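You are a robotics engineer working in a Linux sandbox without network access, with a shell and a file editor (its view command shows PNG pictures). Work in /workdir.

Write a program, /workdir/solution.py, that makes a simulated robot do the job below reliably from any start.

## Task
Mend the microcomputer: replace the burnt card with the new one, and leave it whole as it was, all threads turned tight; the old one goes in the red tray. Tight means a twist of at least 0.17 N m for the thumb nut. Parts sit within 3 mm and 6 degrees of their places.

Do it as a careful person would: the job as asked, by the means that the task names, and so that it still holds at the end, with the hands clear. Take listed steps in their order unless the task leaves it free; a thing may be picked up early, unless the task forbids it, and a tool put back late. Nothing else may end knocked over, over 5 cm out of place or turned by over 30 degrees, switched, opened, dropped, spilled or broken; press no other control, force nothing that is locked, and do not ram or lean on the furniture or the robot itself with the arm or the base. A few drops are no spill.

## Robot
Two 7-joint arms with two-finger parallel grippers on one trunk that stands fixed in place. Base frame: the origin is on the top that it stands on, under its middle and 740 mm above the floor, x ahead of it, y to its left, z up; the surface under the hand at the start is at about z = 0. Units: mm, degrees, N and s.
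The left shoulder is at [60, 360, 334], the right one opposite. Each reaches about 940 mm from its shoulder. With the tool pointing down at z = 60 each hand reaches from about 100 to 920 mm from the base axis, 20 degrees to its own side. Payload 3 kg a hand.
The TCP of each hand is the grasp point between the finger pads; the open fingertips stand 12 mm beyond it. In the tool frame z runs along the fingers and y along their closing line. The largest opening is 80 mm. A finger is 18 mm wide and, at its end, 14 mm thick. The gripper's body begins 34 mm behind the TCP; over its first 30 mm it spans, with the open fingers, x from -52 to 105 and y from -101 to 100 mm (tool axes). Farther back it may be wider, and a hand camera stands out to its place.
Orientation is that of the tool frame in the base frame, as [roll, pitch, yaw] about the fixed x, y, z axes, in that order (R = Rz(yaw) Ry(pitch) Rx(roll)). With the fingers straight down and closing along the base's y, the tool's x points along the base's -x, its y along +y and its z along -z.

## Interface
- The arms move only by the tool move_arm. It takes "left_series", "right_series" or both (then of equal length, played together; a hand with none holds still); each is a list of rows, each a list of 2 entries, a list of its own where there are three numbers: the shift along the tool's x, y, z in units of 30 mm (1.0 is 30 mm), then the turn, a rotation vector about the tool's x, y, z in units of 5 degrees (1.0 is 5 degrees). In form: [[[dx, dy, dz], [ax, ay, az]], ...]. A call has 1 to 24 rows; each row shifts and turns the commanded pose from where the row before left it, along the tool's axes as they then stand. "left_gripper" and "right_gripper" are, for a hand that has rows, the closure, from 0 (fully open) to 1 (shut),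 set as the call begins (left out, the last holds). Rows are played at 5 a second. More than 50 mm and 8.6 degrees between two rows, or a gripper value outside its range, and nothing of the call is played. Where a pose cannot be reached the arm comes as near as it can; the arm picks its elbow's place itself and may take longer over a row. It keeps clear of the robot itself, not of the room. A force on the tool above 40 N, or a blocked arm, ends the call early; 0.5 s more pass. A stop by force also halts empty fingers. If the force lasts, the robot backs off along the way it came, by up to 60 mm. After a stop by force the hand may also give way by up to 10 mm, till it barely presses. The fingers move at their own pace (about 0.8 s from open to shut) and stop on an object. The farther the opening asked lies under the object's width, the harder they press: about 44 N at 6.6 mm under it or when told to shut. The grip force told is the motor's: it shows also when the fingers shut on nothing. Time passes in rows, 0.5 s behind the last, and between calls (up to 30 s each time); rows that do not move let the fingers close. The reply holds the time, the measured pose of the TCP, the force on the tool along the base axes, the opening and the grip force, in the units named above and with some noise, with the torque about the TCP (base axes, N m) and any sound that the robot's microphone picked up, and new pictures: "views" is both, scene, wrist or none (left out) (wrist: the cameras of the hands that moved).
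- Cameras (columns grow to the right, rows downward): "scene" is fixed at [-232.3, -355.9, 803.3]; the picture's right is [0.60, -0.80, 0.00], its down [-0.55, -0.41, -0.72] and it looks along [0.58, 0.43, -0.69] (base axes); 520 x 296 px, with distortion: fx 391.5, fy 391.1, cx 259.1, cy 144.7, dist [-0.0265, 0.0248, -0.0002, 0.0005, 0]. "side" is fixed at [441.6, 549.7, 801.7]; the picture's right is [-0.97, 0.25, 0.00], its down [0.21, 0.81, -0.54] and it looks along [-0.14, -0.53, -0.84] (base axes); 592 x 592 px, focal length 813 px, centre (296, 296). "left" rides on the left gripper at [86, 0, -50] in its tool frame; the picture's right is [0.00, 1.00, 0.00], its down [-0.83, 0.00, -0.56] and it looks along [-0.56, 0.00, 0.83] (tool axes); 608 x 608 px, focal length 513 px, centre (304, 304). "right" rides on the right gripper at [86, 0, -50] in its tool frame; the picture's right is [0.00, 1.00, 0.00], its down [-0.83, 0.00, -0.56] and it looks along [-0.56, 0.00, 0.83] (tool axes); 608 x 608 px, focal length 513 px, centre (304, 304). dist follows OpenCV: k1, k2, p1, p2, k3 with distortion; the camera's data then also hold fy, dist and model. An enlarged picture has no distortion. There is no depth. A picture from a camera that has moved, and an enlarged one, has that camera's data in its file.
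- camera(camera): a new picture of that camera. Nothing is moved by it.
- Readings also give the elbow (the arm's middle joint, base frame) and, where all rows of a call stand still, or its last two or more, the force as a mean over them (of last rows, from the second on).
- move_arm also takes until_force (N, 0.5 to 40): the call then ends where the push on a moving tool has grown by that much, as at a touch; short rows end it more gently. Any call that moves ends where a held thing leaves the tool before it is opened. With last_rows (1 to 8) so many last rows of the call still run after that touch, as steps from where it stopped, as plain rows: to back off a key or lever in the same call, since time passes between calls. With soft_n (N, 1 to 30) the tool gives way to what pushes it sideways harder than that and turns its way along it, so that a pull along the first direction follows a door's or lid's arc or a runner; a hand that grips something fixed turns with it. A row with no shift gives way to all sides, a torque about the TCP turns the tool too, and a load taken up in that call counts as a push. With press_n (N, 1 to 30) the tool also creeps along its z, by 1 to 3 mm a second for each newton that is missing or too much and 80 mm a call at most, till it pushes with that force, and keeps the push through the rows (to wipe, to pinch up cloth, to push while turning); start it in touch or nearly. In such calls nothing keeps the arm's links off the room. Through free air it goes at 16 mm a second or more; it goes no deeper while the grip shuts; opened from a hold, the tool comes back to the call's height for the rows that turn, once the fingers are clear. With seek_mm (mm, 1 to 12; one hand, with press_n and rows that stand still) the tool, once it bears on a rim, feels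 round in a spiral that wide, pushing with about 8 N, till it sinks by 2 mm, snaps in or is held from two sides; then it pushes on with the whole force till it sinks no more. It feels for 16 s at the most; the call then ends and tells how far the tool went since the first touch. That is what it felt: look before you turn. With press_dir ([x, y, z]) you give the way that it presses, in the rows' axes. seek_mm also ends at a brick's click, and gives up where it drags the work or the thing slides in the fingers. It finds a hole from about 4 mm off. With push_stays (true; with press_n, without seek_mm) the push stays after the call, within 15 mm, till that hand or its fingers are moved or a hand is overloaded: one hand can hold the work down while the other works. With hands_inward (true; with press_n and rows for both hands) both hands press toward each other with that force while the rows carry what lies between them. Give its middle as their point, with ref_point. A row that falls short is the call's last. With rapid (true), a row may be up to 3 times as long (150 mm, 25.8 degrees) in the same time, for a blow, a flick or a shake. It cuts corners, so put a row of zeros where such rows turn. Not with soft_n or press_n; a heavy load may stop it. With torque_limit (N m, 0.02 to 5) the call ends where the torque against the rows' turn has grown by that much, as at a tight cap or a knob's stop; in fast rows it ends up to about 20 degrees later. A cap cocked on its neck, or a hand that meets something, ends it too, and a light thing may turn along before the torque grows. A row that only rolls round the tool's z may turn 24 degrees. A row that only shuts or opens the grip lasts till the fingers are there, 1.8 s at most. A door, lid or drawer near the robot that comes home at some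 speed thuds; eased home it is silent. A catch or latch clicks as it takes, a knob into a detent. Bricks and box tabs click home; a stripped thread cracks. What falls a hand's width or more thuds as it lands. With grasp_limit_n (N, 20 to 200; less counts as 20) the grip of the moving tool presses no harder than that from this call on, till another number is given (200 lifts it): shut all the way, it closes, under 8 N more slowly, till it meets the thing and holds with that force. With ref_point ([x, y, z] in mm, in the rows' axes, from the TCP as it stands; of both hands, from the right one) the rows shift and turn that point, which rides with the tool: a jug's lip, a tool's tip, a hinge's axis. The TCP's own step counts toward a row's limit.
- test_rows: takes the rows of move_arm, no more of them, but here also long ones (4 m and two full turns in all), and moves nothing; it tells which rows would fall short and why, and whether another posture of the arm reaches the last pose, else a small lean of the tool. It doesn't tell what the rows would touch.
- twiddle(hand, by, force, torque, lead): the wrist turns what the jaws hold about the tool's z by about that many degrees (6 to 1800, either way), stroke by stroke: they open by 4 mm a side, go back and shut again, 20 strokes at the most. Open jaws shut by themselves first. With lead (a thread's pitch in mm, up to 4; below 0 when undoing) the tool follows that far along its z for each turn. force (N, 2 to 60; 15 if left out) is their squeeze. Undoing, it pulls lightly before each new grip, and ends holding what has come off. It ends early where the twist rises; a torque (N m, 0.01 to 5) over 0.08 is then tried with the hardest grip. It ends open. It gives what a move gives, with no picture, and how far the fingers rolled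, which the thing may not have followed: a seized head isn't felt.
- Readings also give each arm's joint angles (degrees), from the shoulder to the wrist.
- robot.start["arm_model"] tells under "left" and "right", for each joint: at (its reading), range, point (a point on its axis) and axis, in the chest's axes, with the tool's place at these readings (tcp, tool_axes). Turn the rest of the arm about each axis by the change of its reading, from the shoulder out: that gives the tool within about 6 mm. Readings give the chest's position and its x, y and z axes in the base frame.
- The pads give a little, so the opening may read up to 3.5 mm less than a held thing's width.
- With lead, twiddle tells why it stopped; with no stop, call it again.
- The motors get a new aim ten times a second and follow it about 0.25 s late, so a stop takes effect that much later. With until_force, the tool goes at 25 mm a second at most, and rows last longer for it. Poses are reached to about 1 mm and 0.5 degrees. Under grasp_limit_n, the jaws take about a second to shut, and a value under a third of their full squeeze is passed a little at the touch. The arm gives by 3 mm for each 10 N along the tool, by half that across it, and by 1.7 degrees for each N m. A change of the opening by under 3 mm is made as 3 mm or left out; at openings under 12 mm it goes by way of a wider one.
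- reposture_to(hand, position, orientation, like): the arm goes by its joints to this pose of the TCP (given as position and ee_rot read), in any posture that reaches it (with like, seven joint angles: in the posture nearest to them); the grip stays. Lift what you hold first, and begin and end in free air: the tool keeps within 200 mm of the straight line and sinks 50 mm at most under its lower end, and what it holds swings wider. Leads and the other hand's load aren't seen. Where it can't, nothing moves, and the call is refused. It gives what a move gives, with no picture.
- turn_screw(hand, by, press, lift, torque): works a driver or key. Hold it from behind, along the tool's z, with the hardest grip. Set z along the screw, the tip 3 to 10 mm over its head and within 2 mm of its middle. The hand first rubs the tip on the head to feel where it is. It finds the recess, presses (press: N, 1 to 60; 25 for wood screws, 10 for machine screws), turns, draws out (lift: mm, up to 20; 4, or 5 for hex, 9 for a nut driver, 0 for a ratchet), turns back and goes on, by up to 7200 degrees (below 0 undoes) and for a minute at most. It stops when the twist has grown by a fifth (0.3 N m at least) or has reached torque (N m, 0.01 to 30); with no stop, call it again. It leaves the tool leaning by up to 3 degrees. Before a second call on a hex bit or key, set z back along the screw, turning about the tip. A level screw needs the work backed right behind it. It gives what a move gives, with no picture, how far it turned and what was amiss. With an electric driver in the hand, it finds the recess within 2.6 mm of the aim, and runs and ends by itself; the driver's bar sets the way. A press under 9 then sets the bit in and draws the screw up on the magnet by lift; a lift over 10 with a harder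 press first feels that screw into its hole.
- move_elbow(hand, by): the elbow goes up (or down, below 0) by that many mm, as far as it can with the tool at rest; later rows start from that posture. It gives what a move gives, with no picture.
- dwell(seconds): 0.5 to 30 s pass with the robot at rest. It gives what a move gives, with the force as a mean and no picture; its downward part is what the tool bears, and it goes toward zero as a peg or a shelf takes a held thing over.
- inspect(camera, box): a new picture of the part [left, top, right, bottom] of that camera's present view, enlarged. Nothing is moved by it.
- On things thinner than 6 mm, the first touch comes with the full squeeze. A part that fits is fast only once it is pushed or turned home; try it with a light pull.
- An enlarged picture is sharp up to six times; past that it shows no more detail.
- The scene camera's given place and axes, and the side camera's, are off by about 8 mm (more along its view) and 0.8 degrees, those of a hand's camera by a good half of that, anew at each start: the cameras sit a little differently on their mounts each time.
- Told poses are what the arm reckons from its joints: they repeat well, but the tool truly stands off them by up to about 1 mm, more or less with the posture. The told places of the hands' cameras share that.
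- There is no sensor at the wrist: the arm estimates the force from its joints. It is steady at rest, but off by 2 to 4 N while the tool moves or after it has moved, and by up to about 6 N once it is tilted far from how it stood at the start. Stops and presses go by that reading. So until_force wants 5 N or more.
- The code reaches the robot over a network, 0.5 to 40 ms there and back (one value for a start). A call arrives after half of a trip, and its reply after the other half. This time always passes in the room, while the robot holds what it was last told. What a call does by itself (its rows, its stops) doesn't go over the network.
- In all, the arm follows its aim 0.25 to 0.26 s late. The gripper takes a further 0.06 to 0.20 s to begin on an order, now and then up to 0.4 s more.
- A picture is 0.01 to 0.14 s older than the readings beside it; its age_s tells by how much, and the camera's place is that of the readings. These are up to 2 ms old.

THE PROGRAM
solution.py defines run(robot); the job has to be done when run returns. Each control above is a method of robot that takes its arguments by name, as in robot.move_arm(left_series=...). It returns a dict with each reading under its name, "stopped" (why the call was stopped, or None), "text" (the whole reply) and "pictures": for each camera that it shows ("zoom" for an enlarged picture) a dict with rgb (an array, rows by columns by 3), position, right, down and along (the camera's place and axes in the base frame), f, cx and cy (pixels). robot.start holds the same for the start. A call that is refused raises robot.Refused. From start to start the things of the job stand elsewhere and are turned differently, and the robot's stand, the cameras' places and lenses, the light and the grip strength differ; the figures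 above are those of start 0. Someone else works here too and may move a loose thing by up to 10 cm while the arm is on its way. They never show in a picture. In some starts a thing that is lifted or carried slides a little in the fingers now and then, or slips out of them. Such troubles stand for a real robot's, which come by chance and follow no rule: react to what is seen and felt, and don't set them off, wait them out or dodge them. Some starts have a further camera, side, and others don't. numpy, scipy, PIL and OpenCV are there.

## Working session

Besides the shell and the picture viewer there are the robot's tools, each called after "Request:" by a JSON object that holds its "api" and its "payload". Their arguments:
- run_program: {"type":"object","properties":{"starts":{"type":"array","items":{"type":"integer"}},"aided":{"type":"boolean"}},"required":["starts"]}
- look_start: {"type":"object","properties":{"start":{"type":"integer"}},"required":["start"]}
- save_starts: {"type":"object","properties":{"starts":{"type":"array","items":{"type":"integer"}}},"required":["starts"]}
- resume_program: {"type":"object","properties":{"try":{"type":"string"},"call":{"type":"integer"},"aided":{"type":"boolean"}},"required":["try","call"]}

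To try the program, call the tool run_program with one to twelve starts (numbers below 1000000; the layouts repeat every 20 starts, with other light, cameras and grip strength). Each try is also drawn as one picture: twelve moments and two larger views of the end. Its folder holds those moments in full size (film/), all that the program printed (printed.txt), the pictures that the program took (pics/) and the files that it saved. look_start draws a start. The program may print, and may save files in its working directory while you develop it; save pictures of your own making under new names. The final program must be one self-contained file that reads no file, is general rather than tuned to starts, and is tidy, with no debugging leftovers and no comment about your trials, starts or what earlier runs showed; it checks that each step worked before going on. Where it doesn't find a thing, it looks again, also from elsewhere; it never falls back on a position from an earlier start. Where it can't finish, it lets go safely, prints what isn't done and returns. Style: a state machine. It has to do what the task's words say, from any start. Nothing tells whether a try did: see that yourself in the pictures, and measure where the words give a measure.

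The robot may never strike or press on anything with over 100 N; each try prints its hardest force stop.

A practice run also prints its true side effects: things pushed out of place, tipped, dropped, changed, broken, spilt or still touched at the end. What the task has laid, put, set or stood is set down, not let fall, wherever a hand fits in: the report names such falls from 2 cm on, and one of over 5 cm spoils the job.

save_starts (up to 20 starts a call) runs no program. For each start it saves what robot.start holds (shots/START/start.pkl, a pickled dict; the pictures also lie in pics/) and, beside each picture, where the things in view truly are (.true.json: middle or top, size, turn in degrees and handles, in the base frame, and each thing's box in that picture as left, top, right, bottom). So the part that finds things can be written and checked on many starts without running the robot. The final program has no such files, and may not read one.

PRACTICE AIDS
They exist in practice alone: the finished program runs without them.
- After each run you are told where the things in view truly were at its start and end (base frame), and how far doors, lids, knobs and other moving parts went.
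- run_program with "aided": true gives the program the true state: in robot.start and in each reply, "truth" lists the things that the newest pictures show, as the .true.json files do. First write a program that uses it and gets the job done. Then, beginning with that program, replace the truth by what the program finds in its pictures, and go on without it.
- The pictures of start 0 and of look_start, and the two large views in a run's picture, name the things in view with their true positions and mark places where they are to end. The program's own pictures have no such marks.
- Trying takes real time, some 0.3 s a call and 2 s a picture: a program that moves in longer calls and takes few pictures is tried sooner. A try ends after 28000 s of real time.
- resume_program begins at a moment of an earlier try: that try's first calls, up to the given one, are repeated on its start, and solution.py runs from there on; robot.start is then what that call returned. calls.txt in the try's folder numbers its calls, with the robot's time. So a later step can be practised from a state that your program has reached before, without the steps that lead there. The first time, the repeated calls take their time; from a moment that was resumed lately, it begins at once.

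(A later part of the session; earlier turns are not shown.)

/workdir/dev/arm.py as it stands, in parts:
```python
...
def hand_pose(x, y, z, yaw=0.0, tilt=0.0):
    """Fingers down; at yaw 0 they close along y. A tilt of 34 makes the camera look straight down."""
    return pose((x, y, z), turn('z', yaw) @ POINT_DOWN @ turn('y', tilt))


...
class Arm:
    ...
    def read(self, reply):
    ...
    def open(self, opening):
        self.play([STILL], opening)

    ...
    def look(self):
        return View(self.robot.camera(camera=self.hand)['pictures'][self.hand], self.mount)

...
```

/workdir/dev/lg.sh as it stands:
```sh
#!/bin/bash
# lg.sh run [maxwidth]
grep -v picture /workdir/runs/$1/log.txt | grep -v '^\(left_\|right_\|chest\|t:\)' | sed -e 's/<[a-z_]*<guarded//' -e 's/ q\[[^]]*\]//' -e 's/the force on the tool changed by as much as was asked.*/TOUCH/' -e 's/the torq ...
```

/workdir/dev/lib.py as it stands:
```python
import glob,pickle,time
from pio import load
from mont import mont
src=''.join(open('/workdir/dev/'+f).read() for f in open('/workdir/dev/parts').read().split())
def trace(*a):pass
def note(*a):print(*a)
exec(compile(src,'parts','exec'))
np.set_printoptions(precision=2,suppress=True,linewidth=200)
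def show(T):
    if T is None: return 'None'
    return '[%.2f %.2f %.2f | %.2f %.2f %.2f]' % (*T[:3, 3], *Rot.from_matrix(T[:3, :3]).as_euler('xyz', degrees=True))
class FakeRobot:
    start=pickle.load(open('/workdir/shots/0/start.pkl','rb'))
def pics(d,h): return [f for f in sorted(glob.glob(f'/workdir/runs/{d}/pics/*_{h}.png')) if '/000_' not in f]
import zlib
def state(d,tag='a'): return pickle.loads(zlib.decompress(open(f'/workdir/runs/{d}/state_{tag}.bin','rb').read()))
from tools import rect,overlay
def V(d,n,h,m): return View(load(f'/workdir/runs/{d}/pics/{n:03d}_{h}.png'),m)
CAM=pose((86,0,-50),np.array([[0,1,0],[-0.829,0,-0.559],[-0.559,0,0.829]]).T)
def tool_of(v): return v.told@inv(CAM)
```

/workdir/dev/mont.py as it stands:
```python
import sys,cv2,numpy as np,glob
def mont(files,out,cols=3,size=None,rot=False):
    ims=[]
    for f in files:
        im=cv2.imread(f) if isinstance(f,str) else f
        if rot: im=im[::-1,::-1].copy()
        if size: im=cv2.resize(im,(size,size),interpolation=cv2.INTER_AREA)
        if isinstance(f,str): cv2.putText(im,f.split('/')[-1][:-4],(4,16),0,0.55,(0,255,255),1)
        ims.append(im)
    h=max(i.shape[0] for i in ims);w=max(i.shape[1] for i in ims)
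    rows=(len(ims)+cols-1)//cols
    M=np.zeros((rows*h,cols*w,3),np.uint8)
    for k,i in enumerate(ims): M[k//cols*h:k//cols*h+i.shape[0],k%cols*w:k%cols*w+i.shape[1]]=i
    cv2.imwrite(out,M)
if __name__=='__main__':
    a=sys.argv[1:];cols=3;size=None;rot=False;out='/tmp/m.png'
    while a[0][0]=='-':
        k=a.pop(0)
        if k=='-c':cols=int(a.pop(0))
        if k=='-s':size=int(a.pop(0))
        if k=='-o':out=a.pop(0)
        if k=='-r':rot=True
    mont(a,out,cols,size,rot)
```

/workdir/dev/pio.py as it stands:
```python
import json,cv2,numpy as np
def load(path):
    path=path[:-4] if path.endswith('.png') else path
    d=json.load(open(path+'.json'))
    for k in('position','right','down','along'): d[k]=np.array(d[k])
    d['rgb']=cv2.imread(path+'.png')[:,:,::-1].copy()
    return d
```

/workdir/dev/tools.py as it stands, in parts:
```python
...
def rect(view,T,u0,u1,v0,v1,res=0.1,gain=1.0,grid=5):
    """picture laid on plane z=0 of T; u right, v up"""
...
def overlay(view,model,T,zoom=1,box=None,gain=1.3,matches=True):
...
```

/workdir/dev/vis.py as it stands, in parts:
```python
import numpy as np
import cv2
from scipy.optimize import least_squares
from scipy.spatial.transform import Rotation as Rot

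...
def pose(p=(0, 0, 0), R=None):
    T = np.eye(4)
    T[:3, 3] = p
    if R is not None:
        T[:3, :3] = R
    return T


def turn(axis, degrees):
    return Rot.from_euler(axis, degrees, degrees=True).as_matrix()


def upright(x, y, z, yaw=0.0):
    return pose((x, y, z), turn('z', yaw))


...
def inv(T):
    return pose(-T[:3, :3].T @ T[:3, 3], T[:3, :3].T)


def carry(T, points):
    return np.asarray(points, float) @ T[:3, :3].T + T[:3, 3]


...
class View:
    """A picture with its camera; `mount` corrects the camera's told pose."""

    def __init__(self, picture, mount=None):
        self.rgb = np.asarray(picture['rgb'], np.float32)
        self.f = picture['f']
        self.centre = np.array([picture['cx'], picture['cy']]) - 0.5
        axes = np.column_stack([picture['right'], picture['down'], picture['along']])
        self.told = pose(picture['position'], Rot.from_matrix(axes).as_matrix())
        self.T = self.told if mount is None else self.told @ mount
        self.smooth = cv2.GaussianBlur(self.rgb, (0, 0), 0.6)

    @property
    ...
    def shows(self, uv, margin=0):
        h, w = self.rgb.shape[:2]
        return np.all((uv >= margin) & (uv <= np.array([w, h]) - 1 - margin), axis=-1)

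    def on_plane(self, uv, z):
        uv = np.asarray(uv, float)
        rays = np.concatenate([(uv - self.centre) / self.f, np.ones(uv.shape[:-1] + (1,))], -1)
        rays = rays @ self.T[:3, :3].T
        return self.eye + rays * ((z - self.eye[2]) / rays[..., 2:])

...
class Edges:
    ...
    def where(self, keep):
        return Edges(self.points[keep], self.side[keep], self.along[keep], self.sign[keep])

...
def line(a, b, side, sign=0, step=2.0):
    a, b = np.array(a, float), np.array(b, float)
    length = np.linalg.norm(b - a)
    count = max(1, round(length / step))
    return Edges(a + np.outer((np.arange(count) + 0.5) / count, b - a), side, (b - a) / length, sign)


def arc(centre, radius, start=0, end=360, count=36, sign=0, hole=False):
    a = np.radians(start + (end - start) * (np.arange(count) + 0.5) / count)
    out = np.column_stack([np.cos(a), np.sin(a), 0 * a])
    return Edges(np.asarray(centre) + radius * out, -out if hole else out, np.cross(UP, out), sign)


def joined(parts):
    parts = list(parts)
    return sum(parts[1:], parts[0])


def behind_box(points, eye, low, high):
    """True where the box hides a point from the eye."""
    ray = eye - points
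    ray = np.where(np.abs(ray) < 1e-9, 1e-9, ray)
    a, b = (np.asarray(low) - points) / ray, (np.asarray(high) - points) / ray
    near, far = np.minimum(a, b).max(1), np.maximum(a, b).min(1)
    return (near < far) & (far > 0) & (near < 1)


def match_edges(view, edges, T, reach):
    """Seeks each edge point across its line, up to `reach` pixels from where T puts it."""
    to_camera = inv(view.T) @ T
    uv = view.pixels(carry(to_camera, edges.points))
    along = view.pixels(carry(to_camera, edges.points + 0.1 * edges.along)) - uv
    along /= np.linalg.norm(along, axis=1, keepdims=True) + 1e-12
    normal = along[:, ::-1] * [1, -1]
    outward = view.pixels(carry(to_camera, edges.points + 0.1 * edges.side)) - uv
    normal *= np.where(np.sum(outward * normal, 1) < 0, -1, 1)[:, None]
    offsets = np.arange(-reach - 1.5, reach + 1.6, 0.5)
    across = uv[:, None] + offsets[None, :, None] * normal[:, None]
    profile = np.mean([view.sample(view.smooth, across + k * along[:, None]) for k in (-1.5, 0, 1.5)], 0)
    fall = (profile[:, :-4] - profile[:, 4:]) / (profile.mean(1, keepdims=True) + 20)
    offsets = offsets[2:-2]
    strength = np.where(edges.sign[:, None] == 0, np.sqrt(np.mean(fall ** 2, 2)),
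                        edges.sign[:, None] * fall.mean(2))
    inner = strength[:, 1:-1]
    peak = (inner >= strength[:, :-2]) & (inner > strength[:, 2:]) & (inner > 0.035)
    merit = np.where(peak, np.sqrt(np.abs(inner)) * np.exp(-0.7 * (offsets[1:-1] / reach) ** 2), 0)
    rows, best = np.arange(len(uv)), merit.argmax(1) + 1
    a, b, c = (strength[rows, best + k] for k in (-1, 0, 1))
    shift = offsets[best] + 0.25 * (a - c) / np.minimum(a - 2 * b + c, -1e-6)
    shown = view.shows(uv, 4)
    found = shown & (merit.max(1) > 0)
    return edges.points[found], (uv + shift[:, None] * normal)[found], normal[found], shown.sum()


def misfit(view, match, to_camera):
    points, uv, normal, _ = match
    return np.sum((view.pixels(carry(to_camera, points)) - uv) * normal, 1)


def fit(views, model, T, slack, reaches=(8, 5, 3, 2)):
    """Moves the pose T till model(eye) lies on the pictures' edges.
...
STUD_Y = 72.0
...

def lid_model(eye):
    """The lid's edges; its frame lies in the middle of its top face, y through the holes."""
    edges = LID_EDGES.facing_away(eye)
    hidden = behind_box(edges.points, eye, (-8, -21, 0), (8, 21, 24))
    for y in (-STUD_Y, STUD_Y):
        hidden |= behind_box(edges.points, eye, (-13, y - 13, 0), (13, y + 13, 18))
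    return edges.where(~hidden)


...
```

```bash
cd /workdir; dev/lg.sh 013_start28 250 | sed -n '3,200p' | grep -v "rise\|swing"; for s in 3 4; do echo == $s; dev/lg.sh 013_start$s 260 | sed -n '16,200p' | grep -v "^fingers\|^strokes\|^stopped\|^  File\|^    [~A]"| sed -e 's/ p\[[^ ]* [^ ]* / z[/' -e 's/TRUE nuts \[(\[[^)]*), /   N/' -e 's/ L / /' -e 's/TRUE cage lid/ lid/' | awk '/^ +N|^ +lid/{printf "%s",$0;next}{printf "\n%s",$0}' | sed 's/  */ /g' | head -48; done; cd runs/013_start28/pics; python /workdir/dev/mont.py -r -c 2 -s 600 $(ls *_left.png | grep -v ^000 | head -4)
```

```text
  #18 t29.4 L shut p[369.6 330.0 299.9] y-89.9 F[-1.0, 0.7, 0.6] T[0.13, -0.21, 0.05] w0.2 g0 
  #19 t30.5 L open p[369.6 330.0 299.8] y-89.9 F[-1.0, 0.8, 0.5] T[0.11, -0.23, 0.07] w34.2 g0 
  #20 t32.8 L go p[370.6 330.1 90.6] y-19.9 F[-0.7, 1.2, 1.5] T[-0.04, -0.19, -0.04] w34.2 g0 
  #21 t34.3 L go p[370.2 330.1 22.2] y-20.1 F[-2.5, -0.2, 1.4] T[0.15, -0.43, 0.04] w34.2 g0 
  #22 t36.7 L feel p[370.3 329.7 11.9] y-20.1 F[-0.9, 0.9, 2.0] T[-0.04, -0.15, 0.01] w34.2 g0 stopped in row 9 (left hand): TOUCH
TILT 0 11.9 15
  #24 t39.4 L go p[369.9 330.7 90.0] y-19.9 F[0.1, 2.2, -0.1] T[0.18, 0.02, -0.2] w34.2 g0 
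  #25 t40.9 L go p[370.2 329.6 22.7] y-19.9 F[-0.7, 1.2, 0.4] T[0.41, -0.1, -0.09] w34.2 g0 
  #26 t43.0 L feel p[370.6 330.0 14.7] y-19.9 F[-0.3, 2.4, 0.0] T[0.22, 0.01, -0.02] w34.2 g0 stopped in row 8 (left hand): TOUCH
TILT 45 14.7 15
  #28 t44.9 L go p[370.8 330.6 90.0] y-19.9 F[0.7, 1.1, -2.3] T[0.5, 0.29, -0.06] w34.2 g0 
  #29 t46.2 L go p[370.5 330.6 30.6] y-20.0 F[-0.5, 1.0, 0.5] T[0.32, -0.17, -0.07] w34.2 g0 
  #30 t49.1 L feel p[371.2 330.5 16.7] y-19.9 F[0.3, 2.6, 0.8] T[0.17, -0.1, 0.13] w34.2 g0 stopped in row 12 (left hand): TOUCH
TILT 55 16.7 23.094307467092005
  #32 t51.0 L go p[370.6 329.7 89.9] y-20.2 F[0.7, 1.1, -1.0] T[0.43, 0.26, -0.18] w34.2 g0 
  #33 t52.3 L go p[369.7 330.2 40.9] y-20.1 F[-1.2, 1.2, -1.4] T[0.48, 0.1, -0.12] w34.2 g0 
  #34 t55.0 L feel p[370.9 329.7 28.3] y-20.0 F[-0.1, 1.3, 0.9] T[0.47, -0.07, -0.07] w34.2 g0 stopped in row 11 (left hand): TOUCH
TILT 65 28.3 32.75898402672202
  #36 t56.8 L go p[370.7 329.7 89.7] y-20.0 F[0.3, 0.4, 0.3] T[0.52, 0.11, -0.16] w34.2 g0 
  #37 t57.9 L go p[370.2 329.1 49.4] y-20.0 F[-1.5, 2.2, -0.5] T[0.42, 0.05, -0.11] w34.2 g0 
  #38 t60.4 L feel p[369.9 330.1 38.2] y-20.0 F[-0.5, 2.5, 0.3] T[0.28, 0.03, -0.02] w34.2 g0 the left forearm leant on something, up to 22 N | stopped in row 10 (left hand): TOUCH
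TILT 75 38.2 41.42829543354585
  #40 t65.8 L go p[370.4 329.6 89.8] y-90.2 F[-4.4, -0.1, -0.1] T[-0.04, -0.57, 0.05] w34.2 g0 
  #41 t67.3 L go p[370.4 329.8 23.4] y-90.1 F[-1.5, 0.7, 1.1] T[0.03, -0.21, 0.06] w34.2 g0 
  #42 t69.5 L feel p[370.4 329.6 14.6] y-90.0 F[-1.0, 2.6, 2.7] T[-0.06, -0.23, 0.02] w34.0 g0 stopped in row 8 (left hand): TOUCH
TILT -22 14.6 15
  #44 t71.1 L go p[370.5 330.1 90.2] y-90.0 F[-2.2, 1.2, 1.7] T[-0.12, -0.17, 0.03] w34.2 g0 
  #45 t72.7 L go p[370.6 330.3 27.2] y-90.0 F[-2.2, -0.2, 2.6] T[0.19, -0.34, -0.05] w34.2 g0 
  #46 t75.1 L feel p[370.8 330.1 15.0] y-90.0 F[-0.9, 0.6, -0.9] T[-0.18, -0.21, 0.02] w34.2 g0 stops so far: 1, the hardest at 40 N | stopped in row 10 (left hand): the force on the tool passed its limit at 40 N (the readings are from after the stop
TILT -28 15.0 19.274295935315017
  #48 t76.9 L go p[370.0 329.0 89.3] y-90.1 F[-3.3, 1.3, 2.7] T[0.25, -0.32, -0.07] w34.2 g0 stops so far: 1, the hardest at 40 N
  #49 t78.3 L go p[369.7 329.5 40.5] y-90.1 F[-3.2, 1.3, 1.9] T[0.16, -0.4, 0.11] w34.2 g0 stops so far: 1, the hardest at 40 N
  #50 t82.6 L feel p[369.8 329.1 14.9] y-90.2 F[-0.2, 0.9, 1.6] T[0.04, 0.04, 0.06] w34.2 g0 stops so far: 2, the hardest at 40 N | stopped in row 20 (left hand): the force on the tool passed its limit at 40 N (the readings are from after the stop); 
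TILT -35 14.9 32.37435631103412
== 3
 N([230.0, -82.0, 114.0], -90.0, 0)]
 #18 t21.1 shut z[119.2] y-254.0 F[-2.3, -3.0, 0.2] T[0.25, -0.17, -0.02] w24.1 g29 
MODE 4
 #19 t22.1 open z[119.2] y-254.0 F[-0.4, -0.9, -0.2] T[0.17, -0.16, 0.04] w32.1 g0 
 #20 t24.0 roll z[118.0] y51.6 F[-0.2, -2.3, -0.5] T[0.3, -0.2, 0.01] w32.1 g0 left hand out of reach, approached as far as the arm can: row 4 (row 4: joint 7 at its end (1 is at the shoulder); short by 0.0 mm and 7.0 degrees) | stops so far: 1,
 #21 t70.9 all<guarded z[118.2] y-157.6 F[1.3, -1.0, -1.5] T[0.28, -0.03, -0.11] w37.0 g0 stops so far: 1, the hardest at 40 N | fingers rolled: 199.0 | strokes: 5 | stopped: it turns too hard, or the strokes slip, at about 0.65 N m
stops so far: 1, the hardest at 40 N N([225.0, -82.0, 114.0], -141.0, 0)] lid ([227.0, -10.0, 115.0], -92.0, 0, [103.0, 128.0])
 #23 t108.8 all<guarded z[118.7] y-168.4 F[2.3, -0.4, -0.1] T[0.21, 0.27, -0.09] w38.0 g0 stops so far: 1, the hardest at 40 N | fingers rolled: 180.0 | strokes: 5 | stopped: it turns too hard, or the strokes slip, at about 0.54 N m
stops so far: 1, the hardest at 40 N N([222.0, -82.0, 114.0], -142.0, 0)] lid ([226.0, -10.0, 115.0], -93.0, 0, [103.0, 128.0])
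 #25 t147.7 all<guarded z[118.0] y-189.1 F[0.1, 0.0, -0.1] T[0.11, -0.18, -0.01] w0.0 g30 stops so far: 1, the hardest at 40 N | fingers rolled: 236.0 | strokes: 3 | stopped: the grip shut on nothing
stops so far: 1, the hardest at 40 N N([201.0, -77.0, 114.0], -156.0, 0)] lid ([223.0, -8.0, 115.0], -107.0, 0, [102.0, 128.0])
 #27 t148.5 shut z[118.0] y-189.1 F[0.1, -0.1, -0.2] T[0.11, -0.17, -0.02] w0.0 g29 stops so far: 1, the hardest at 40 N
 #28 t149.6 steps z[118.0] y-186.2 F[1.1, -1.2, -0.5] T[0.17, -0.05, -0.09] w0.0 g30 stops so far: 1, the hardest at 40 N
 #29 t152.0 roll<steps z[117.9] y14.1 F[0.9, -0.2, 2.6] T[0.31, -0.02, -0.09] w0.0 g30 stops so far: 1, the hardest at 40 N N([197.0, -85.0, 114.0], -161.0, 0)]
 #31 t153.2 steps z[117.9] y16.7 F[0.8, -2.2, 0.1] T[0.25, -0.14, -0.13] w0.0 g30 stops so far: 1, the hardest at 40 N
 #32 t155.4 roll<steps z[118.1] y-282.1 F[-1.1, -0.4, 0.5] T[0.16, -0.19, -0.03] w0.0 g0 left hand out of reach, approached as far as the arm can: row 4 (row 4: the arm would meet the robot's body; short by 0.0 mm and 15.0 degrees) | stops so fa N([194.0, -85.0, 114.0], -162.0, 0)]
 #34 t156.6 steps z[117.8] y-279.7 F[-0.4, -1.3, 0.2] T[0.23, -0.24, -0.05] w0.0 g0 stops so far: 2, the hardest at 40 N N([194.0, -85.0, 114.0], -162.0, 0)] lid ([222.0, -19.0, 115.0], -113.0, 0, [102.0, 128.0])
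 #36 t157.5 roll<steps z[118.0] y-269.5 F[0.8, -1.5, 0.6] T[0.29, 0.04, -0.03] w0.0 g0 left hand out of reach, approached as far as the arm can: row 1 (row 1: the arm would meet the robot's body; short by 0.0 mm and 12.0 degrees) | stops so far: N([194.0, -85.0, 114.0], -162.0, 0)]
 #38 t158.7 steps z[117.9] y-269.0 F[0.9, -1.1, 0.8] T[0.31, 0.06, 0.0] w0.0 g0 stops so far: 2, the hardest at 40 N
 #39 t159.4 roll<steps z[117.9] y-269.0 F[1.0, -1.0, 0.7] T[0.3, 0.06, 0.0] w0.0 g0 left hand out of reach, approached as far as the arm can: row 1 (row 1: the arm would meet the robot's body; short by 0.0 mm and 22.0 degrees) | stops so far: 2, N([194.0, -85.0, 114.0], -162.0, 0)]
 #41 t160.2 steps z[117.9] y-269.0 F[0.9, -1.0, 0.8] T[0.3, 0.05, 0.0] w0.0 g0 left hand out of reach, approached as far as the arm can: row 1 (row 1: the arm would meet the robot's body; short by 0.0 mm and 3.0 degrees) | stops so far: 2, the h
 #42 t161.0 roll<steps z[117.9] y-269.0 F[0.9, -1.0, 0.7] T[0.3, 0.05, 0.0] w0.0 g0 left hand out of reach, approached as far as the arm can: row 1 (row 1: the arm would meet the robot's body; short by 0.0 mm and 22.0 degrees) | stops so far: 2, N([194.0, -85.0, 114.0], -162.0, 0)]
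 #44 t161.8 steps z[117.9] y-269.0 F[0.9, -1.1, 0.8] T[0.3, 0.06, 0.01] w0.0 g0 left hand out of reach, approached as far as the arm can: row 1 (row 1: the arm would meet the robot's body; short by 0.0 mm and 3.0 degrees) | stops so far: 2, the N([194.0, -85.0, 114.0], -162.0, 0)] lid ([222.0, -19.0, 115.0], -113.0, 0, [102.0, 128.0])
 #46 t162.6 roll<steps z[117.9] y-269.0 F[0.9, -1.0, 0.7] T[0.29, 0.05, 0.0] w0.0 g0 left hand out of reach, approached as far as the arm can: row 1 (row 1: the arm would meet the robot's body; short by 0.0 mm and 22.0 degrees) | stops so far: 2 N([194.0, -85.0, 114.0], -162.0, 0)]
 #48 t163.4 steps z[117.9] y-269.0 F[0.8, -1.1, 0.8] T[0.3, 0.05, 0.0] w0.0 g0 left hand out of reach, approached as far as the arm can: row 1 (row 1: the arm would meet the robot's body; short by 0.0 mm and 3.0 degrees) | stops so far: 2, the h
 #49 t164.1 roll<steps z[117.9] y-269.0 F[0.8, -1.1, 0.8] T[0.31, 0.06, -0.01] w0.0 g0 left hand out of reach, approached as far as the arm can: row 1 (row 1: the arm would meet the robot's body; short by 0.0 mm and 22.0 degrees) | stops so far: N([194.0, -85.0, 114.0], -162.0, 0)]
 #51 t164.9 steps z[117.9] y-269.0 F[0.8, -1.0, 0.8] T[0.3, 0.04, -0.01] w0.0 g0 left hand out of reach, approached as far as the arm can: row 1 (row 1: the arm would meet the robot's body; short by 0.0 mm and 3.0 degrees) | stops so far: 2, the
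 #52 t165.7 roll<steps z[117.9] y-269.0 F[0.9, -1.1, 0.7] T[0.3, 0.06, 0.0] w0.0 g0 left hand out of reach, approached as far as the arm can: row 1 (row 1: the arm would meet the robot's body; short by 0.0 mm and 22.0 degrees) | stops so far: 2, N([194.0, -85.0, 114.0], -162.0, 0)]
 #54 t166.4 steps z[117.9] y-269.0 F[0.8, -1.2, 0.9] T[0.31, 0.05, 0.01] w0.0 g0 left hand out of reach, approached as far as the arm can: row 1 (row 1: the arm would meet the robot's body; short by 0.0 mm and 3.0 degrees) | stops so far: 2, the N([194.0, -85.0, 114.0], -162.0, 0)] lid ([222.0, -19.0, 115.0], -113.0, 0, [102.0, 128.0])
 #56 t167.2 roll<steps z[117.9] y-269.0 F[0.9, -1.2, 0.9] T[0.31, 0.06, 0.0] w0.0 g0 left hand out of reach, approached as far as the arm can: row 1 (row 1: the arm would meet the robot's body; short by 0.0 mm and 22.0 degrees) | stops so far: 2 N([194.0, -85.0, 114.0], -162.0, 0)]
 #58 t168.4 open z[118.3] y-268.9 F[3.4, 0.0, 0.7] T[0.33, -0.08, 0.03] w33.4 g0 stops so far: 2, the hardest at 40 N
 #59 t169.2 go<rise z[119.7] y-268.9 F[3.9, 0.0, -2.7] T[0.31, -0.07, -0.04] w33.5 g0 left hand out of reach, approached as far as the arm can: row 1 (row 1: the arm would meet the robot's body; short by 38.0 mm and 0.0 degrees) | stops so far: 
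Traceback (most recent call last):
<run_path>.Trouble: the left hand did not get where it was sent
== 4
 N([280.0, -82.0, 114.0], -90.0, 0)]
 #18 t21.8 shut z[119.3] y-248.4 F[-0.1, 0.1, 0.6] T[0.13, -0.16, 0.05] w24.3 g29 
MODE 1
 #19 t22.5 shut z[119.3] y-248.4 F[-0.3, 0.1, 0.6] T[0.15, -0.16, 0.02] w24.1 g48 
 #20 t23.7 roll z[119.5] y-188.2 F[-3.5, -1.4, 0.9] T[0.17, -0.18, 0.05] w24.1 g48 
 #21 t25.1 open z[119.6] y-188.6 F[-2.1, 2.1, -0.2] T[-0.03, -0.24, 0.05] w32.0 g0 
 #22 t26.4 shut z[119.6] y-188.6 F[-3.0, -0.7, -0.8] T[-0.01, -0.38, 0.09] w23.9 g49 
 #23 t28.3 roll z[119.2] y71.4 F[0.3, -0.4, -0.4] T[0.03, -0.05, -0.01] w23.0 g49 
 #24 t29.2 open z[119.5] y-288.4 F[-1.1, 2.2, -0.9] T[-0.15, -0.13, 0.07] w32.0 g0 
 #25 t30.7 roll z[119.7] y-188.0 F[-2.0, 0.3, 0.7] T[0.02, -0.29, 0.09] w32.0 g0 
 #26 t31.8 shut z[119.5] y-188.2 F[-0.5, -2.1, 0.6] T[-0.05, -0.2, 0.06] w23.9 g49 
 #27 t34.2 roll z[120.1] y41.7 F[-6.4, 7.3, 2.8] T[0.02, -0.13, 0.13] w23.8 g49 
 #28 t35.2 steps z[120.3] y38.4 F[-5.6, 3.7, 2.3] T[0.04, -0.09, 0.14] w23.6 g49 left hand out of reach, approached as far as the arm can: row 1 (row 1: joint 7 at its end (1 is at the shoulder); short by 0.0 mm and 3.0 degrees)
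 #29 t37.5 roll<steps z[120.6] y-121.4 F[0.7, -10.8, -0.2] T[0.04, -0.2, -0.04] w22.3 g49 N([283.0, -81.0, 115.0], 12.0, 0)]
 #31 t38.7 steps z[120.5] y-127.2 F[-4.1, -9.9, -1.8] T[0.01, -0.53, -0.01] w22.3 g49 N([283.0, -81.0, 115.0], 7.0, 0)] lid ([278.0, -9.0, 115.0], -86.0, 0, [102.0, 128.0])
 #33 t43.0 roll<steps z[119.6] y-287.5 F[-4.7, 4.7, -0.8] T[-0.13, -0.3, 0.01] w22.1 g49 N([277.0, -85.0, 115.0], -153.0, 0)]
 #35 t44.2 steps z[119.5] y66.8 F[-2.9, 1.5, -0.6] T[0.0, 0.03, 0.1] w22.1 g48 
 #36 t45.4 roll<steps z[119.6] y-263.8 F[-4.1, 4.5, 2.3] T[-0.2, -0.24, -0.03] w22.1 g49 left hand out of reach, approached as far as the arm can: row 2 (row 2: the arm would meet the robot's body; short by 0.0 mm and 15.0 degrees) N([279.0, -85.0, 115.0], -129.0, 0)]
 #38 t46.6 steps z[119.7] y-269.7 F[-3.8, 3.6, -0.2] T[-0.05, -0.22, 0.07] w22.1 g49 N([279.0, -85.0, 115.0], -135.0, 0)] lid ([274.0, -13.0, 115.0], -85.0, 0, [103.0, 128.0])
 #40 t47.3 roll<steps z[119.7] y-263.7 F[-4.9, 5.0, 1.2] T[0.05, -0.14, 0.03] w22.1 g49 left hand out of reach, approached as far as the arm can: row 1 (row 1: the arm would meet the robot's body; short by 0.0 mm and 16.0 degrees) N([279.0, -85.0, 115.0], -129.0, 0)]
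 #42 t48.4 steps z[119.7] y-269.8 F[0.6, 1.9, -1.0] T[-0.16, 0.04, 0.02] w22.1 g49 
 #43 t49.1 roll<steps z[119.7] y-263.8 F[-3.4, 5.2, 5.2] T[-0.24, -0.27, 0.1] w22.1 g49 left hand out of reach, approached as far as the arm can: row 1 (row 1: the arm would meet the robot's body; short by 0.0 mm and 16.0 degrees) N([279.0, -85.0, 115.0], -129.0, 0)]
 #45 t50.3 steps z[119.7] y-269.7 F[-1.8, 4.0, 1.2] T[-0.09, -0.16, -0.03] w22.1 g49 N([279.0, -85.0, 115.0], -135.0, 0)] lid ([274.0, -13.0, 115.0], -85.0, 0, [103.0, 128.0])
 #47 t51.0 roll<steps z[119.7] y-263.4 F[-2.9, 6.0, 0.4] T[-0.19, -0.16, 0.03] w22.1 g49 left hand out of reach, approached as far as the arm can: row 1 (row 1: the arm would meet the robot's body; short by 0.0 mm and 16.0 degrees) N([279.0, -85.0, 115.0], -129.0, 0)]
 #49 t52.2 steps z[119.7] y-269.5 F[-3.2, 5.3, 0.8] T[-0.16, -0.24, -0.01] w22.1 g49 
 #50 t52.9 roll<steps z[119.7] y-264.0 F[-2.9, 5.7, -0.5] T[-0.16, -0.12, 0.01] w22.1 g49 left hand out of reach, approached as far as the arm can: row 1 (row 1: the arm would meet the robot's body; short by 0.0 mm and 16.0 degrees) N([280.0, -85.0, 115.0], -129.0, 0)]
 #52 t54.0 steps z[119.7] y-269.6 F[-4.0, 5.4, 2.6] T[-0.11, -0.35, -0.05] w22.1 g49 N([280.0, -85.0, 115.0], -135.0, 0)] lid ([274.0, -13.0, 115.0], -85.0, 0, [103.0, 128.0])
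 #54 t54.8 roll<steps z[119.7] y-263.8 F[-2.3, 5.8, 0.6] T[-0.13, -0.06, 0.07] w22.1 g49 left hand out of reach, approached as far as the arm can: row 1 (row 1: the arm would meet the robot's body; short by 0.0 mm and 16.0 degrees) N([280.0, -85.0, 115.0], -129.0, 0)]
 #56 t55.9 steps z[119.7] y-269.5 F[-2.0, 5.2, 1.7] T[0.08, -0.01, 0.17] w22.1 g49 
 #57 t56.6 roll<steps z[119.7] y-263.8 F[-3.8, 4.5, 1.0] T[0.02, -0.13, 0.06] w22.1 g49 left hand out of reach, approached as far as the arm can: row 1 (row 1: the arm would meet the robot's body; short by 0.0 mm and 16.0 degrees) N([280.0, -85.0, 115.0], -129.0, 0)]
 #59 t57.8 steps z[119.7] y-269.5 F[0.2, 3.9, 0.4] T[0.01, -0.13, 0.05] w22.1 g49 N([280.0, -85.0, 115.0], -135.0, 0)] lid ([274.0, -13.0, 115.0], -85.0, 0, [103.0, 128.0])
 #61 t58.5 roll<steps z[119.7] y-263.8 F[-3.4, 6.1, 0.0] T[0.07, -0.23, -0.05] w22.1 g49 left hand out of reach, approached as far as the arm can: row 1 (row 1: the arm would meet the robot's body; short by 0.0 mm and 16.0 degrees) N([280.0, -85.0, 115.0], -129.0, 0)]
 #63 t59.6 steps z[119.7] y-269.3 F[-0.2, 4.1, 1.9] T[-0.01, 0.23, 0.08] w22.1 g49 
 #64 t60.3 roll<steps z[119.7] y-263.8 F[-3.5, 6.2, 2.8] T[-0.08, -0.4, 0.08] w22.1 g49 left hand out of reach, approached as far as the arm can: row 1 (row 1: the arm would meet the robot's body; short by 0.0 mm and 16.0 degrees) N([280.0, -85.0, 115.0], -129.0, 0)]
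 #66 t61.5 steps z[119.7] y-269.5 F[-1.9, 5.6, -1.1] T[-0.1, -0.05, 0.02] w22.1 g49 N([280.0, -85.0, 115.0], -135.0, 0)] lid ([274.0, -13.0, 115.0], -85.0, 0, [103.0, 128.0])
 #68 t62.2 roll<steps z[119.7] y-263.6 F[-1.7, 5.1, 0.1] T[0.0, -0.13, 0.03] w22.1 g49 left hand out of reach, approached as far as the arm can: row 1 (row 1: the arm would meet the robot's body; short by 0.0 mm and 16.0 degrees) N([280.0, -85.0, 115.0], -129.0, 0)]
 #70 t63.4 steps z[119.7] y-269.3 F[1.9, 2.7, -1.3] T[0.05, -0.07, 0.03] w22.1 g49 
 #71 t64.1 roll<steps z[119.7] y-263.7 F[-2.0, 4.9, -0.8] T[0.0, -0.08, 0.1] w22.1 g49 left hand out of reach, approached as far as the arm can: row 1 (row 1: the arm would meet the robot's body; short by 0.0 mm and 16.0 degrees) N([280.0, -85.0, 115.0], -129.0, 0)]
 #73 t65.2 steps z[119.7] y-269.2 F[-2.9, 5.4, -0.9] T[-0.04, -0.24, 0.05] w22.1 g49 N([280.0, -85.0, 115.0], -135.0, 0)] lid ([274.0, -13.0, 115.0], -85.0, 0, [103.0, 128.0])
 #75 t66.0 roll<steps z[119.7] y-263.5 F[-3.3, 5.8, 3.2] T[-0.17, -0.22, 0.12] w22.1 g49 left hand out of reach, approached as far as the arm can: row 1 (row 1: the arm would meet the robot's body; short by 0.0 mm and 16.0 degrees) N([280.0, -85.0, 115.0], -129.0, 0)]
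 #77 t67.1 steps z[119.7] y-269.3 F[-2.4, 5.5, 1.7] T[-0.09, -0.26, 0.0] w22.1 g49 
 #78 t67.8 roll<steps z[119.7] y-263.6 F[-3.8, 5.1, 1.4] T[0.02, -0.3, 0.02] w22.1 g49 left hand out of reach, approached as far as the arm can: row 1 (row 1: the arm would meet the robot's body; short by 0.0 mm and 16.0 degrees) N([280.0, -85.0, 115.0], -129.0, 0)]
 #80 t68.9 steps z[119.7] y-269.3 F[-0.7, 7.6, -1.3] T[-0.18, -0.16, -0.03] w22.1 g49 N([280.0, -85.0, 115.0], -135.0, 0)] lid ([274.0, -13.0, 115.0], -85.0, 0, [103.0, 128.0])
 #82 t69.7 roll<steps z[119.7] y-263.3 F[-2.9, 6.5, 2.0] T[-0.14, -0.14, -0.05] w22.1 g49 left hand out of reach, approached as far as the arm can: row 1 (row 1: the arm would meet the robot's body; short by 0.0 mm and 16.0 degrees) N([280.0, -85.0, 115.0], -129.0, 0)]
 #84 t70.8 steps z[119.7] y-269.2 F[-1.9, 4.7, 1.1] T[-0.02, -0.11, -0.06] w22.1 g49 
 #85 t71.5 roll<steps z[119.7] y-263.5 F[-3.1, 6.2, 1.4] T[-0.05, -0.21, 0.04] w22.1 g49 left hand out of reach, approached as far as the arm can: row 1 (row 1: the arm would meet the robot's body; short by 0.0 mm and 16.0 degrees) N([280.0, -85.0, 115.0], -129.0, 0)]
 #87 t72.7 steps z[119.7] y-269.5 F[-2.1, 6.4, 0.2] T[-0.25, -0.09, 0.04] w22.1 g49 N([280.0, -85.0, 115.0], -135.0, 0)] lid ([274.0, -13.0, 115.0], -85.0, 0, [103.0, 128.0])
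 #89 t73.4 roll<steps z[119.7] y-263.9 F[-3.2, 5.1, 0.1] T[-0.04, -0.26, 0.1] w22.1 g49 left hand out of reach, approached as far as the arm can: row 1 (row 1: the arm would meet the robot's body; short by 0.0 mm and 17.0 degrees) N([280.0, -85.0, 115.0], -129.0, 0)]
```

View /tmp/m.png

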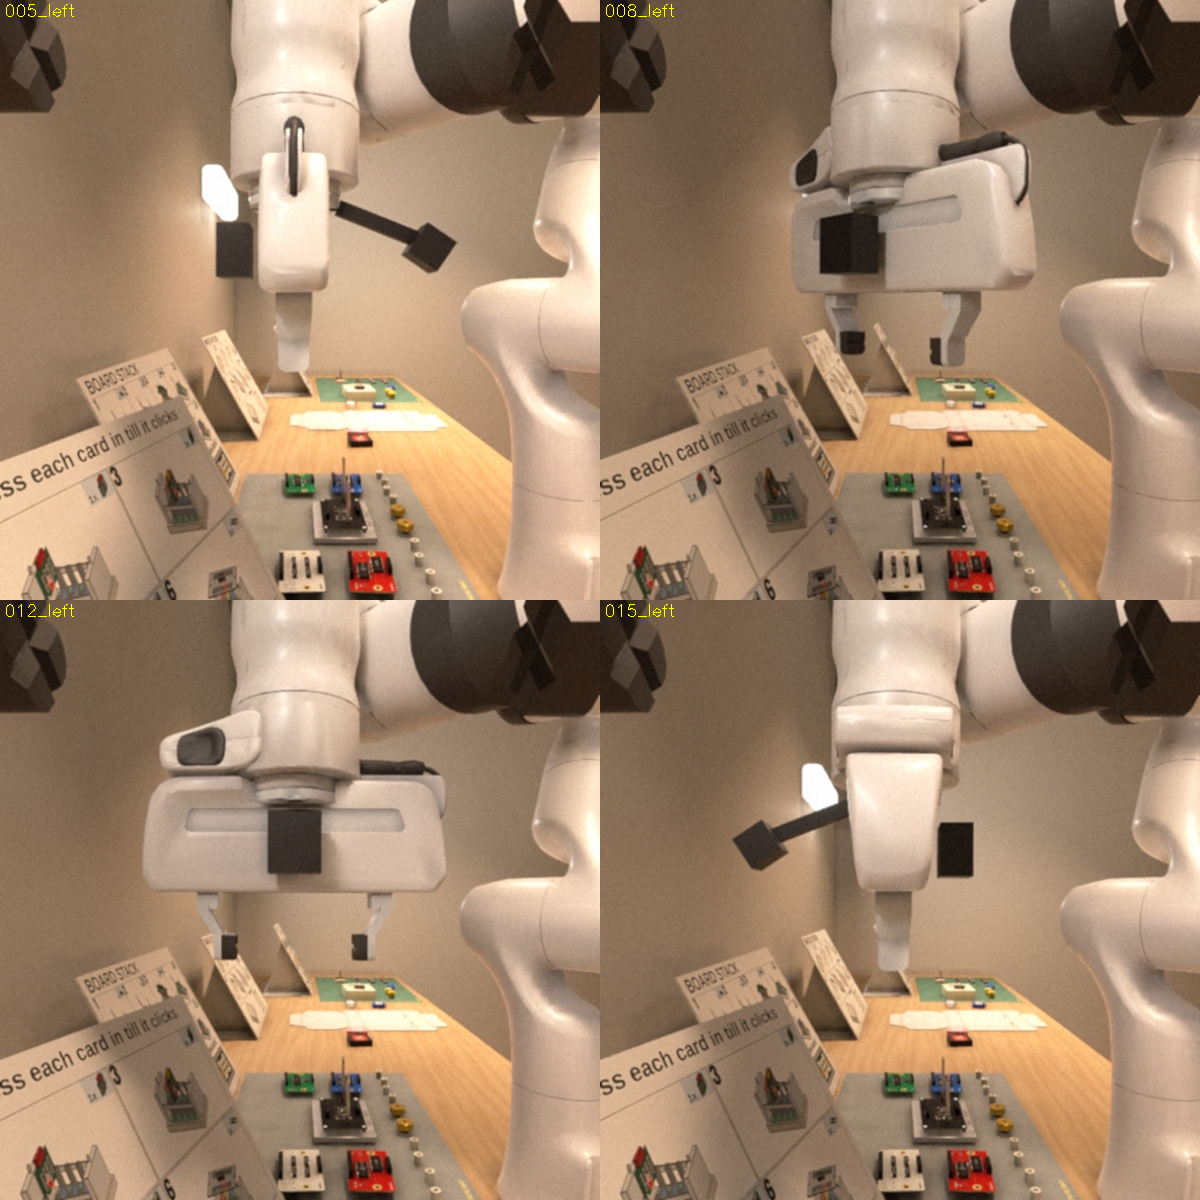

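```bash
cd /workdir; grep -l "held thing" runs/*/log.txt runs/*/printed.txt runs/*/calls.txt 2>/dev/null; dev/lg.sh 009_start35 200 | grep -B12 -A1 "held thing" | cut -c1-200;  grep -B6 -A1 "held thing" runs/007_start0/log.txt | cut -c1-220
```

```text
runs/007_start0/log.txt
runs/009_start35/log.txt
  #131 t205.3 R go<undo p[181.4 61.5 125.5] y-20.6 F[0.7, -0.2, -1.9] T[0.2, 0.05, -0.14] w31.4 g0 
  #132 t206.9 R shut<undo p[181.0 61.8 126.0] y-20.6 F[1.0, 0.9, -1.5] T[0.14, 0.1, -0.1] w24.4 g26 
  #133 t209.8 R roll<undo p[180.7 61.9 126.4] y259.8 F[-0.8, 0.0, 1.6] T[0.1, -0.19, -0.1] w24.4 g26 
  #134 t211.3 R feel<undo p[180.4 61.5 130.2] y259.5 F[0.1, 0.1, -1.1] T[0.11, -0.06, -0.07] w24.4 g26 
  #135 t212.2 R go<rise<undo<all p[180.4 61.1 145.4] y259.5 F[-0.9, 1.8, -0.6] T[-0.09, -0.15, -0.08] w24.4 g26 
  #136 t213.9 R roll<undo p[181.2 61.3 145.3] y120.3 F[0.3, 0.6, -0.6] T[0.05, 0.08, 0.0] w24.4 g25 
    TRUE cage lid ([181.0, -10.0, 115.0], -90.0, 0, [103.0, 128.0])
    TRUE nuts [([181.0, 61.0, 139.0], -177.0, 0), ([373.0, 292.0, 9.0], -120.0, 0)]
spot [288.00 292.00 15.00 | 180.00 0.00 -45.00]
crossing 214.9405426485875 [288.00 292.00 45.00 | 180.00 0.00 -45.00]
  #138 t215.2 R go<rise<move<put p[180.5 60.7 214.9] y119.8 F[1.4, 0.8, -1.5] T[-0.04, 0.17, -0.22] w24.4 g26 
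  #139 t218.5 R go<move<put<all p[289.6 290.9 215.2] y134.7 F[1.8, -0.2, -3.6] T[0.21, 0.2, 0.0] w23.1 g28 
  #140 t220.5 R go<move<put<all p[287.5 292.7 45.2] y134.7 F[-0.1, 1.0, -3.1] T[0.03, 0.01, -0.03] w8.6 g0 stopped in row 7 (right hand): the held thing left the tool; the commanded pose is now the me
Traceback (most recent call last):
```

```bash
cd /workdir/dev; cat > /tmp/a.py <<'E'
import sys; sys.path.insert(0,'/workdir/dev')
from lib import *
S=state('009_start20');mL,mR=S['_mounts'];cage=S['cage']
v=V('011_start20',339,'left',mL);T=tool_of(v);print(show(T))
P=pose(T[:3,3],turn('z',180)@turn('x',90))
out=[]
for z in (1,2,3):
    out.append(rect(v,pose(T[:3,3]+[0,0,z],turn('z',180)),-16,16,-30,16,0.07,2.6,2))
v=V('011_start20',331,'left',mL);T=tool_of(v);print(show(T))
out=[out[1],rect(v,upright(156,-80,17,-90),-16,16,-30,16,0.07,2.6,2)]
fs=pics('009_start35','left')+pics('009_start35','right');print([f[-13:] for f in fs])
cv2.imwrite('/tmp/m.png',np.hstack(out))
E
python /tmp/a.py
```

```text
[279.32 -81.41 150.44 | -179.99 0.49 90.08]
[155.57 -80.26 40.45 | -179.94 0.09 179.86]
['/007_left.png', '/010_left.png', '/012_left.png', '/016_left.png', '/018_left.png', '/020_left.png', '/024_left.png', '/028_left.png', '/084_left.png', '/089_left.png', '/095_left.png', '104_right.png', '106_right.png', '108_right.png', '111_right.png', '116_right.png', '166_right.png']
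```

View /tmp/m.png

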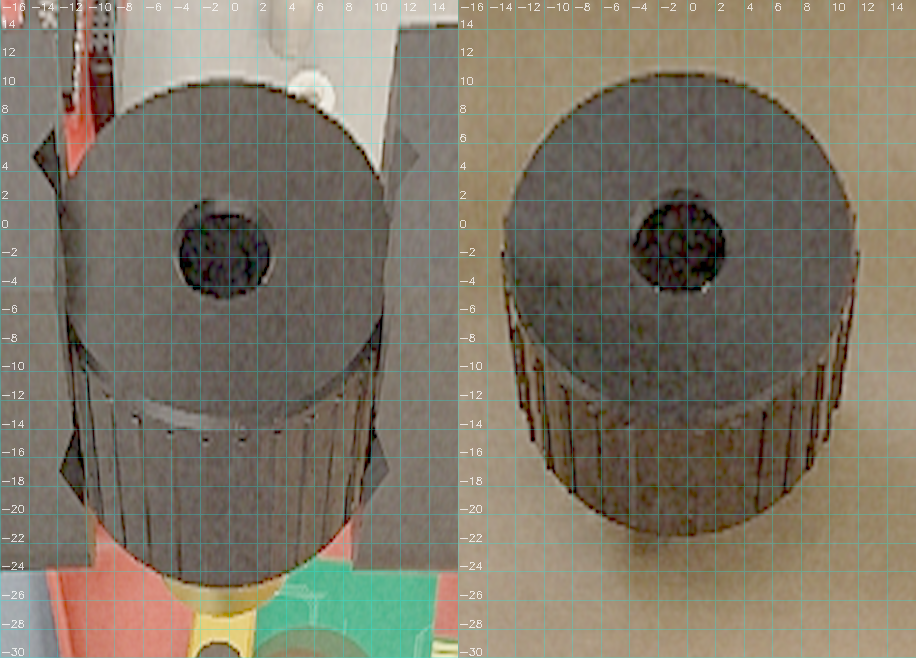

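```bash
cd /workdir/dev; cp vis.py vis_old.py; python - <<'E'
s=open('vis.py').read()
s=s.replace("from scipy.spatial.transform","from scipy.spatial import ConvexHull\nfrom scipy.spatial.transform")
s=s.replace('''    """A picture with its camera; `mount` corrects the camera's told pose."""

    def __init__(self, picture, mount=None):
''','''    """A hand camera's picture; `mount` corrects the camera's told pose."""

    def __init__(self, picture, tool, opening, mount=None):
        self.tool, self.opening = tool, opening
''')
s=s.replace('''    def on_plane(''','''    def unhidden(self, points):
        """True where the hand's own fingers do not hide a point."""
        local, eye = carry(inv(self.tool), points), carry(inv(self.tool), self.eye)
        hidden = False
        for side in (-1, 1):
            flip, shift = np.array([1, side, 1]), np.array([0, self.opening / 2, 0])
            hidden = hidden | FINGER.hides(local * flip - shift, eye * flip - shift)
        return ~hidden

    @cached_property
    def hues(self):
        """Red against blue and green against both, as logarithms: these hardly change in shadow."""
        r, g, b = np.moveaxis(np.log(cv2.GaussianBlur(self.rgb, (0, 0), 1.0) + 2), -1, 0)
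        return np.dstack([r - b, 2 * g - r - b])

    def on_plane(''')
s=s.replace("import numpy as np\nimport cv2\n","from functools import cached_property\n\nimport cv2\nimport numpy as np\n")
a=s.index("def behind_box"); b=s.index("def match_edges")
s=s[:a]+'''class Solid:
    """A convex body."""

    def __init__(self, corners, sign=0):
        self.corners = np.asarray(corners, float)
        hull = ConvexHull(self.corners)
        self.planes = hull.equations
        lines, faces = [], []
        for (i, k), j in np.ndenumerate(hull.neighbors):
            m, n = self.planes[[i, j], :3]
            if i < j and m @ n < 0.9999:
                lines.append(line(*self.corners[np.delete(hull.simplices[i], k)], m + n, sign))
                faces += [(i, j)] * len(lines[-1].points)
        self.edges, self.faces = joined(lines), np.array(faces)

    def outline(self, eye):
        front = (self.planes @ np.r_[eye, 1] > 0)[self.faces]
        return self.edges.where(front[:, 0] != front[:, 1])

    def hides(self, points, eye):
        """True where the body lies between a point and the eye."""
        start = points @ self.planes[:, :3].T + self.planes[:, 3] + 0.1
        end = self.planes @ np.r_[eye, 1] + 0.1
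        share = start / np.where(start == end, 1e-9, start - end)
        enter = np.where(start > 0, np.where(end > 0, np.inf, share), 0).max(-1)
        return enter < np.where((start <= 0) & (end > 0), share, 1).min(-1)


def box(xs, ys, zs, bevel=0.0):
    """A box from three (low, high) pairs, with bevelled edges."""
    corners = np.array([(x, y, z) for x in xs for y in ys for z in zs], float)
    inward = np.sign(corners.mean(0) - corners) * bevel
    return Solid(np.vstack([corners + inward * (1 - axis) for axis in np.eye(3)]) if bevel else corners)


def round_body(rings, sign=0, middle=(0, 0), count=32):
    """A body of revolution from (radius, height) pairs."""
    return Solid(np.vstack([arc((*middle, z), radius, count=count).points for radius, z in rings]), sign)


class Model:
    """A thing as a camera sees it: the outlines of its solids and the marks on them."""

    def __init__(self, solids, marks=(), screens=()):
        self.solids, self.marks, self.screens = solids, list(marks), list(screens)

    def __call__(self, eye):
        edges = joined([solid.outline(eye) for solid in self.solids] + self.marks)
        hidden = np.any([solid.hides(edges.points, eye) for solid in self.solids + self.screens], 0)
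        return edges.where(~hidden)


FINGER = Solid([(x * s, y, z) for s in (-1, 1) for x, y, z in
                ((10.5, -1.5, 13.2), (10.5, 15, 13.2), (10.5, -1.5, -10), (13, 14, -36), (13, 45, -36))])


'''+s[b:]
s=s.replace("shown = view.shows(uv, 4)\n","shown = view.shows(uv, 4) & view.unhidden(carry(T, edges.points))\n")
s=s.replace('''    hidden = behind_box(edges.points, eye, (-8, -21, 0), (8, 21, 24))
    for y in (-STUD_Y, STUD_Y):
        hidden |= behind_box(edges.points, eye, (-13, y - 13, 0), (13, y + 13, 18))
    return edges.where(~hidden)''','''    return edges.where(~np.any([screen.hides(edges.points, eye) for screen in LID_SCREENS], 0))''')
s=s.replace('''

def lid_model''','''LID_SCREENS = [box((-8, 8), (-21, 21), (0, 24))] + [box((-13, 13), (y - 13, y + 13), (0, 18)) for y in (-STUD_Y, STUD_Y)]


def lid_model''')
open('vis.py','w').write(s)
s=open('arm.py').read()
s=s.replace("['pictures'][self.hand], self.mount)","['pictures'][self.hand], self.T, self.width, self.mount)")
open('arm.py','w').write(s)
s=open('lib.py').read()
s=s.replace("from tools import rect,overlay","exec(open('/workdir/dev/tools.py').read().replace('from vis import *','').split('def cal005')[0])")
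s=s.replace("def V(d,n,h,m): return View(load(f'/workdir/runs/{d}/pics/{n:03d}_{h}.png'),m)","""def VF(f,m=None,w=80):
    v=View(load(f),None,w,m); v.tool=tool_of(v); return v
def V(d,n,h,m,w=80): return VF(f'/workdir/runs/{d}/pics/{n:03d}_{h}.png',m,w)""")
s=s.replace("CAM=pose((86,0,-50),np.array([[0,1,0],[-0.829,0,-0.559],[-0.559,0,0.829]]).T)","CAM=pose((86,0,-50),Rot.from_matrix(np.array([[0,1,0],[-0.829,0,-0.559],[-0.559,0,0.829]]).T).as_matrix())")
open('lib.py','w').write(s)
E
cat > /tmp/a.py <<'E'
import sys; sys.path.insert(0,'/workdir/dev')
from lib import *
S=state('009_start20');mL,mR=S['_mounts'];cage=S['cage']
# raw camera in tool frame check
v=V('011_start20',339,'left',mL,22.8)
print(show(inv(pose((279.8,-81.7,149.9),hand_pose(0,0,0,-89.9)[:3,:3]))@v.told))
def nut(R=11.9,Rt=11.4,h=10.,rc=5.5,H=17):
    return Model([round_body([(Rt,0),(R,-0.8),(R,-h+0.8),(Rt,-h)],-1),round_body([(rc,-h),(rc,-H)],0,count=20)],[arc((0,0,0.05),3.2,count=12,hole=True,sign=1)])
views=[V('011_start20',n,'left',mL,w) for n,w in ((329,40),(331,40),(334,22.8))]
T0=upright(156,-80,17)
for h in (9,10,11,12):
  for R in (11.6,11.9,12.2):
    T,sh=fit(views[:2],nut(R=R,Rt=R-.5,h=h),T0,(3,3,1,0,0,0))
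    m=nut(R=R,Rt=R-.5,h=h)
    e=np.concatenate([misfit(v,match_edges(v,m(carry(inv(T),v.eye)),T,3),inv(v.T)@T) for v in views[:2]])
    print(h,R,show(T),round(sh,2),np.abs(e).mean().round(2))
m=nut()
ims=[]
for v in views[1:]:
    T,sh=fit([v],m,T0,(3,3,0,0,0,0));print(show(T),sh);ims.append(overlay(v,m,T,box='auto',gain=2.2))
v=V('011_start20',339,'left',mL,22.8)
T,sh=fit([v],m,pose(v.tool[:3,3]+[0,0,2]),(2,2,2,0,0,0));print(show(inv(v.tool)@T),sh);ims.append(overlay(v,m,T,box='auto',gain=2.2))
mont(ims,'/tmp/m.png',3)
E
python /tmp/a.py
```

```text
[86.70 -0.45 -49.80 | -34.48 -0.01 90.02]
9 11.6 [152.74 -80.27 19.25 | 0.00 0.00 0.00] 0.43 1.1
9 11.9 [153.73 -79.44 18.61 | 0.00 0.00 0.00] 0.41 1.35
9 12.2 [154.43 -79.50 17.84 | 0.00 0.00 0.00] 0.42 1.34
10 11.6 [154.06 -79.93 18.47 | 0.00 0.00 0.00] 0.36 1.36
10 11.9 [154.61 -79.55 17.94 | 0.00 0.00 0.00] 0.42 1.39
10 12.2 [155.43 -79.57 17.09 | 0.00 0.00 0.00] 0.44 1.48
11 11.6 [154.83 -79.92 17.89 | 0.00 0.00 0.00] 0.38 1.34
11 11.9 [155.46 -79.65 17.23 | 0.00 0.00 0.00] 0.39 1.52
11 12.2 [155.93 -79.49 16.65 | 0.00 0.00 0.00] 0.54 1.22
12 11.6 [155.46 -79.80 17.42 | 0.00 0.00 0.00] 0.44 1.27
12 11.9 [156.54 -79.26 16.40 | 0.00 0.00 0.00] 0.49 1.05
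12 12.2 [157.10 -79.43 15.83 | 0.00 0.00 0.00] 0.59 0.97
[154.39 -79.51 17.00 | 0.00 0.00 0.00] 0.5084745762711864
[155.81 -79.69 17.00 | 0.00 0.00 0.00] 0.4318181818181818
[3.47 0.16 -3.45 | -179.51 0.01 90.08] 0.7954545454545454
```

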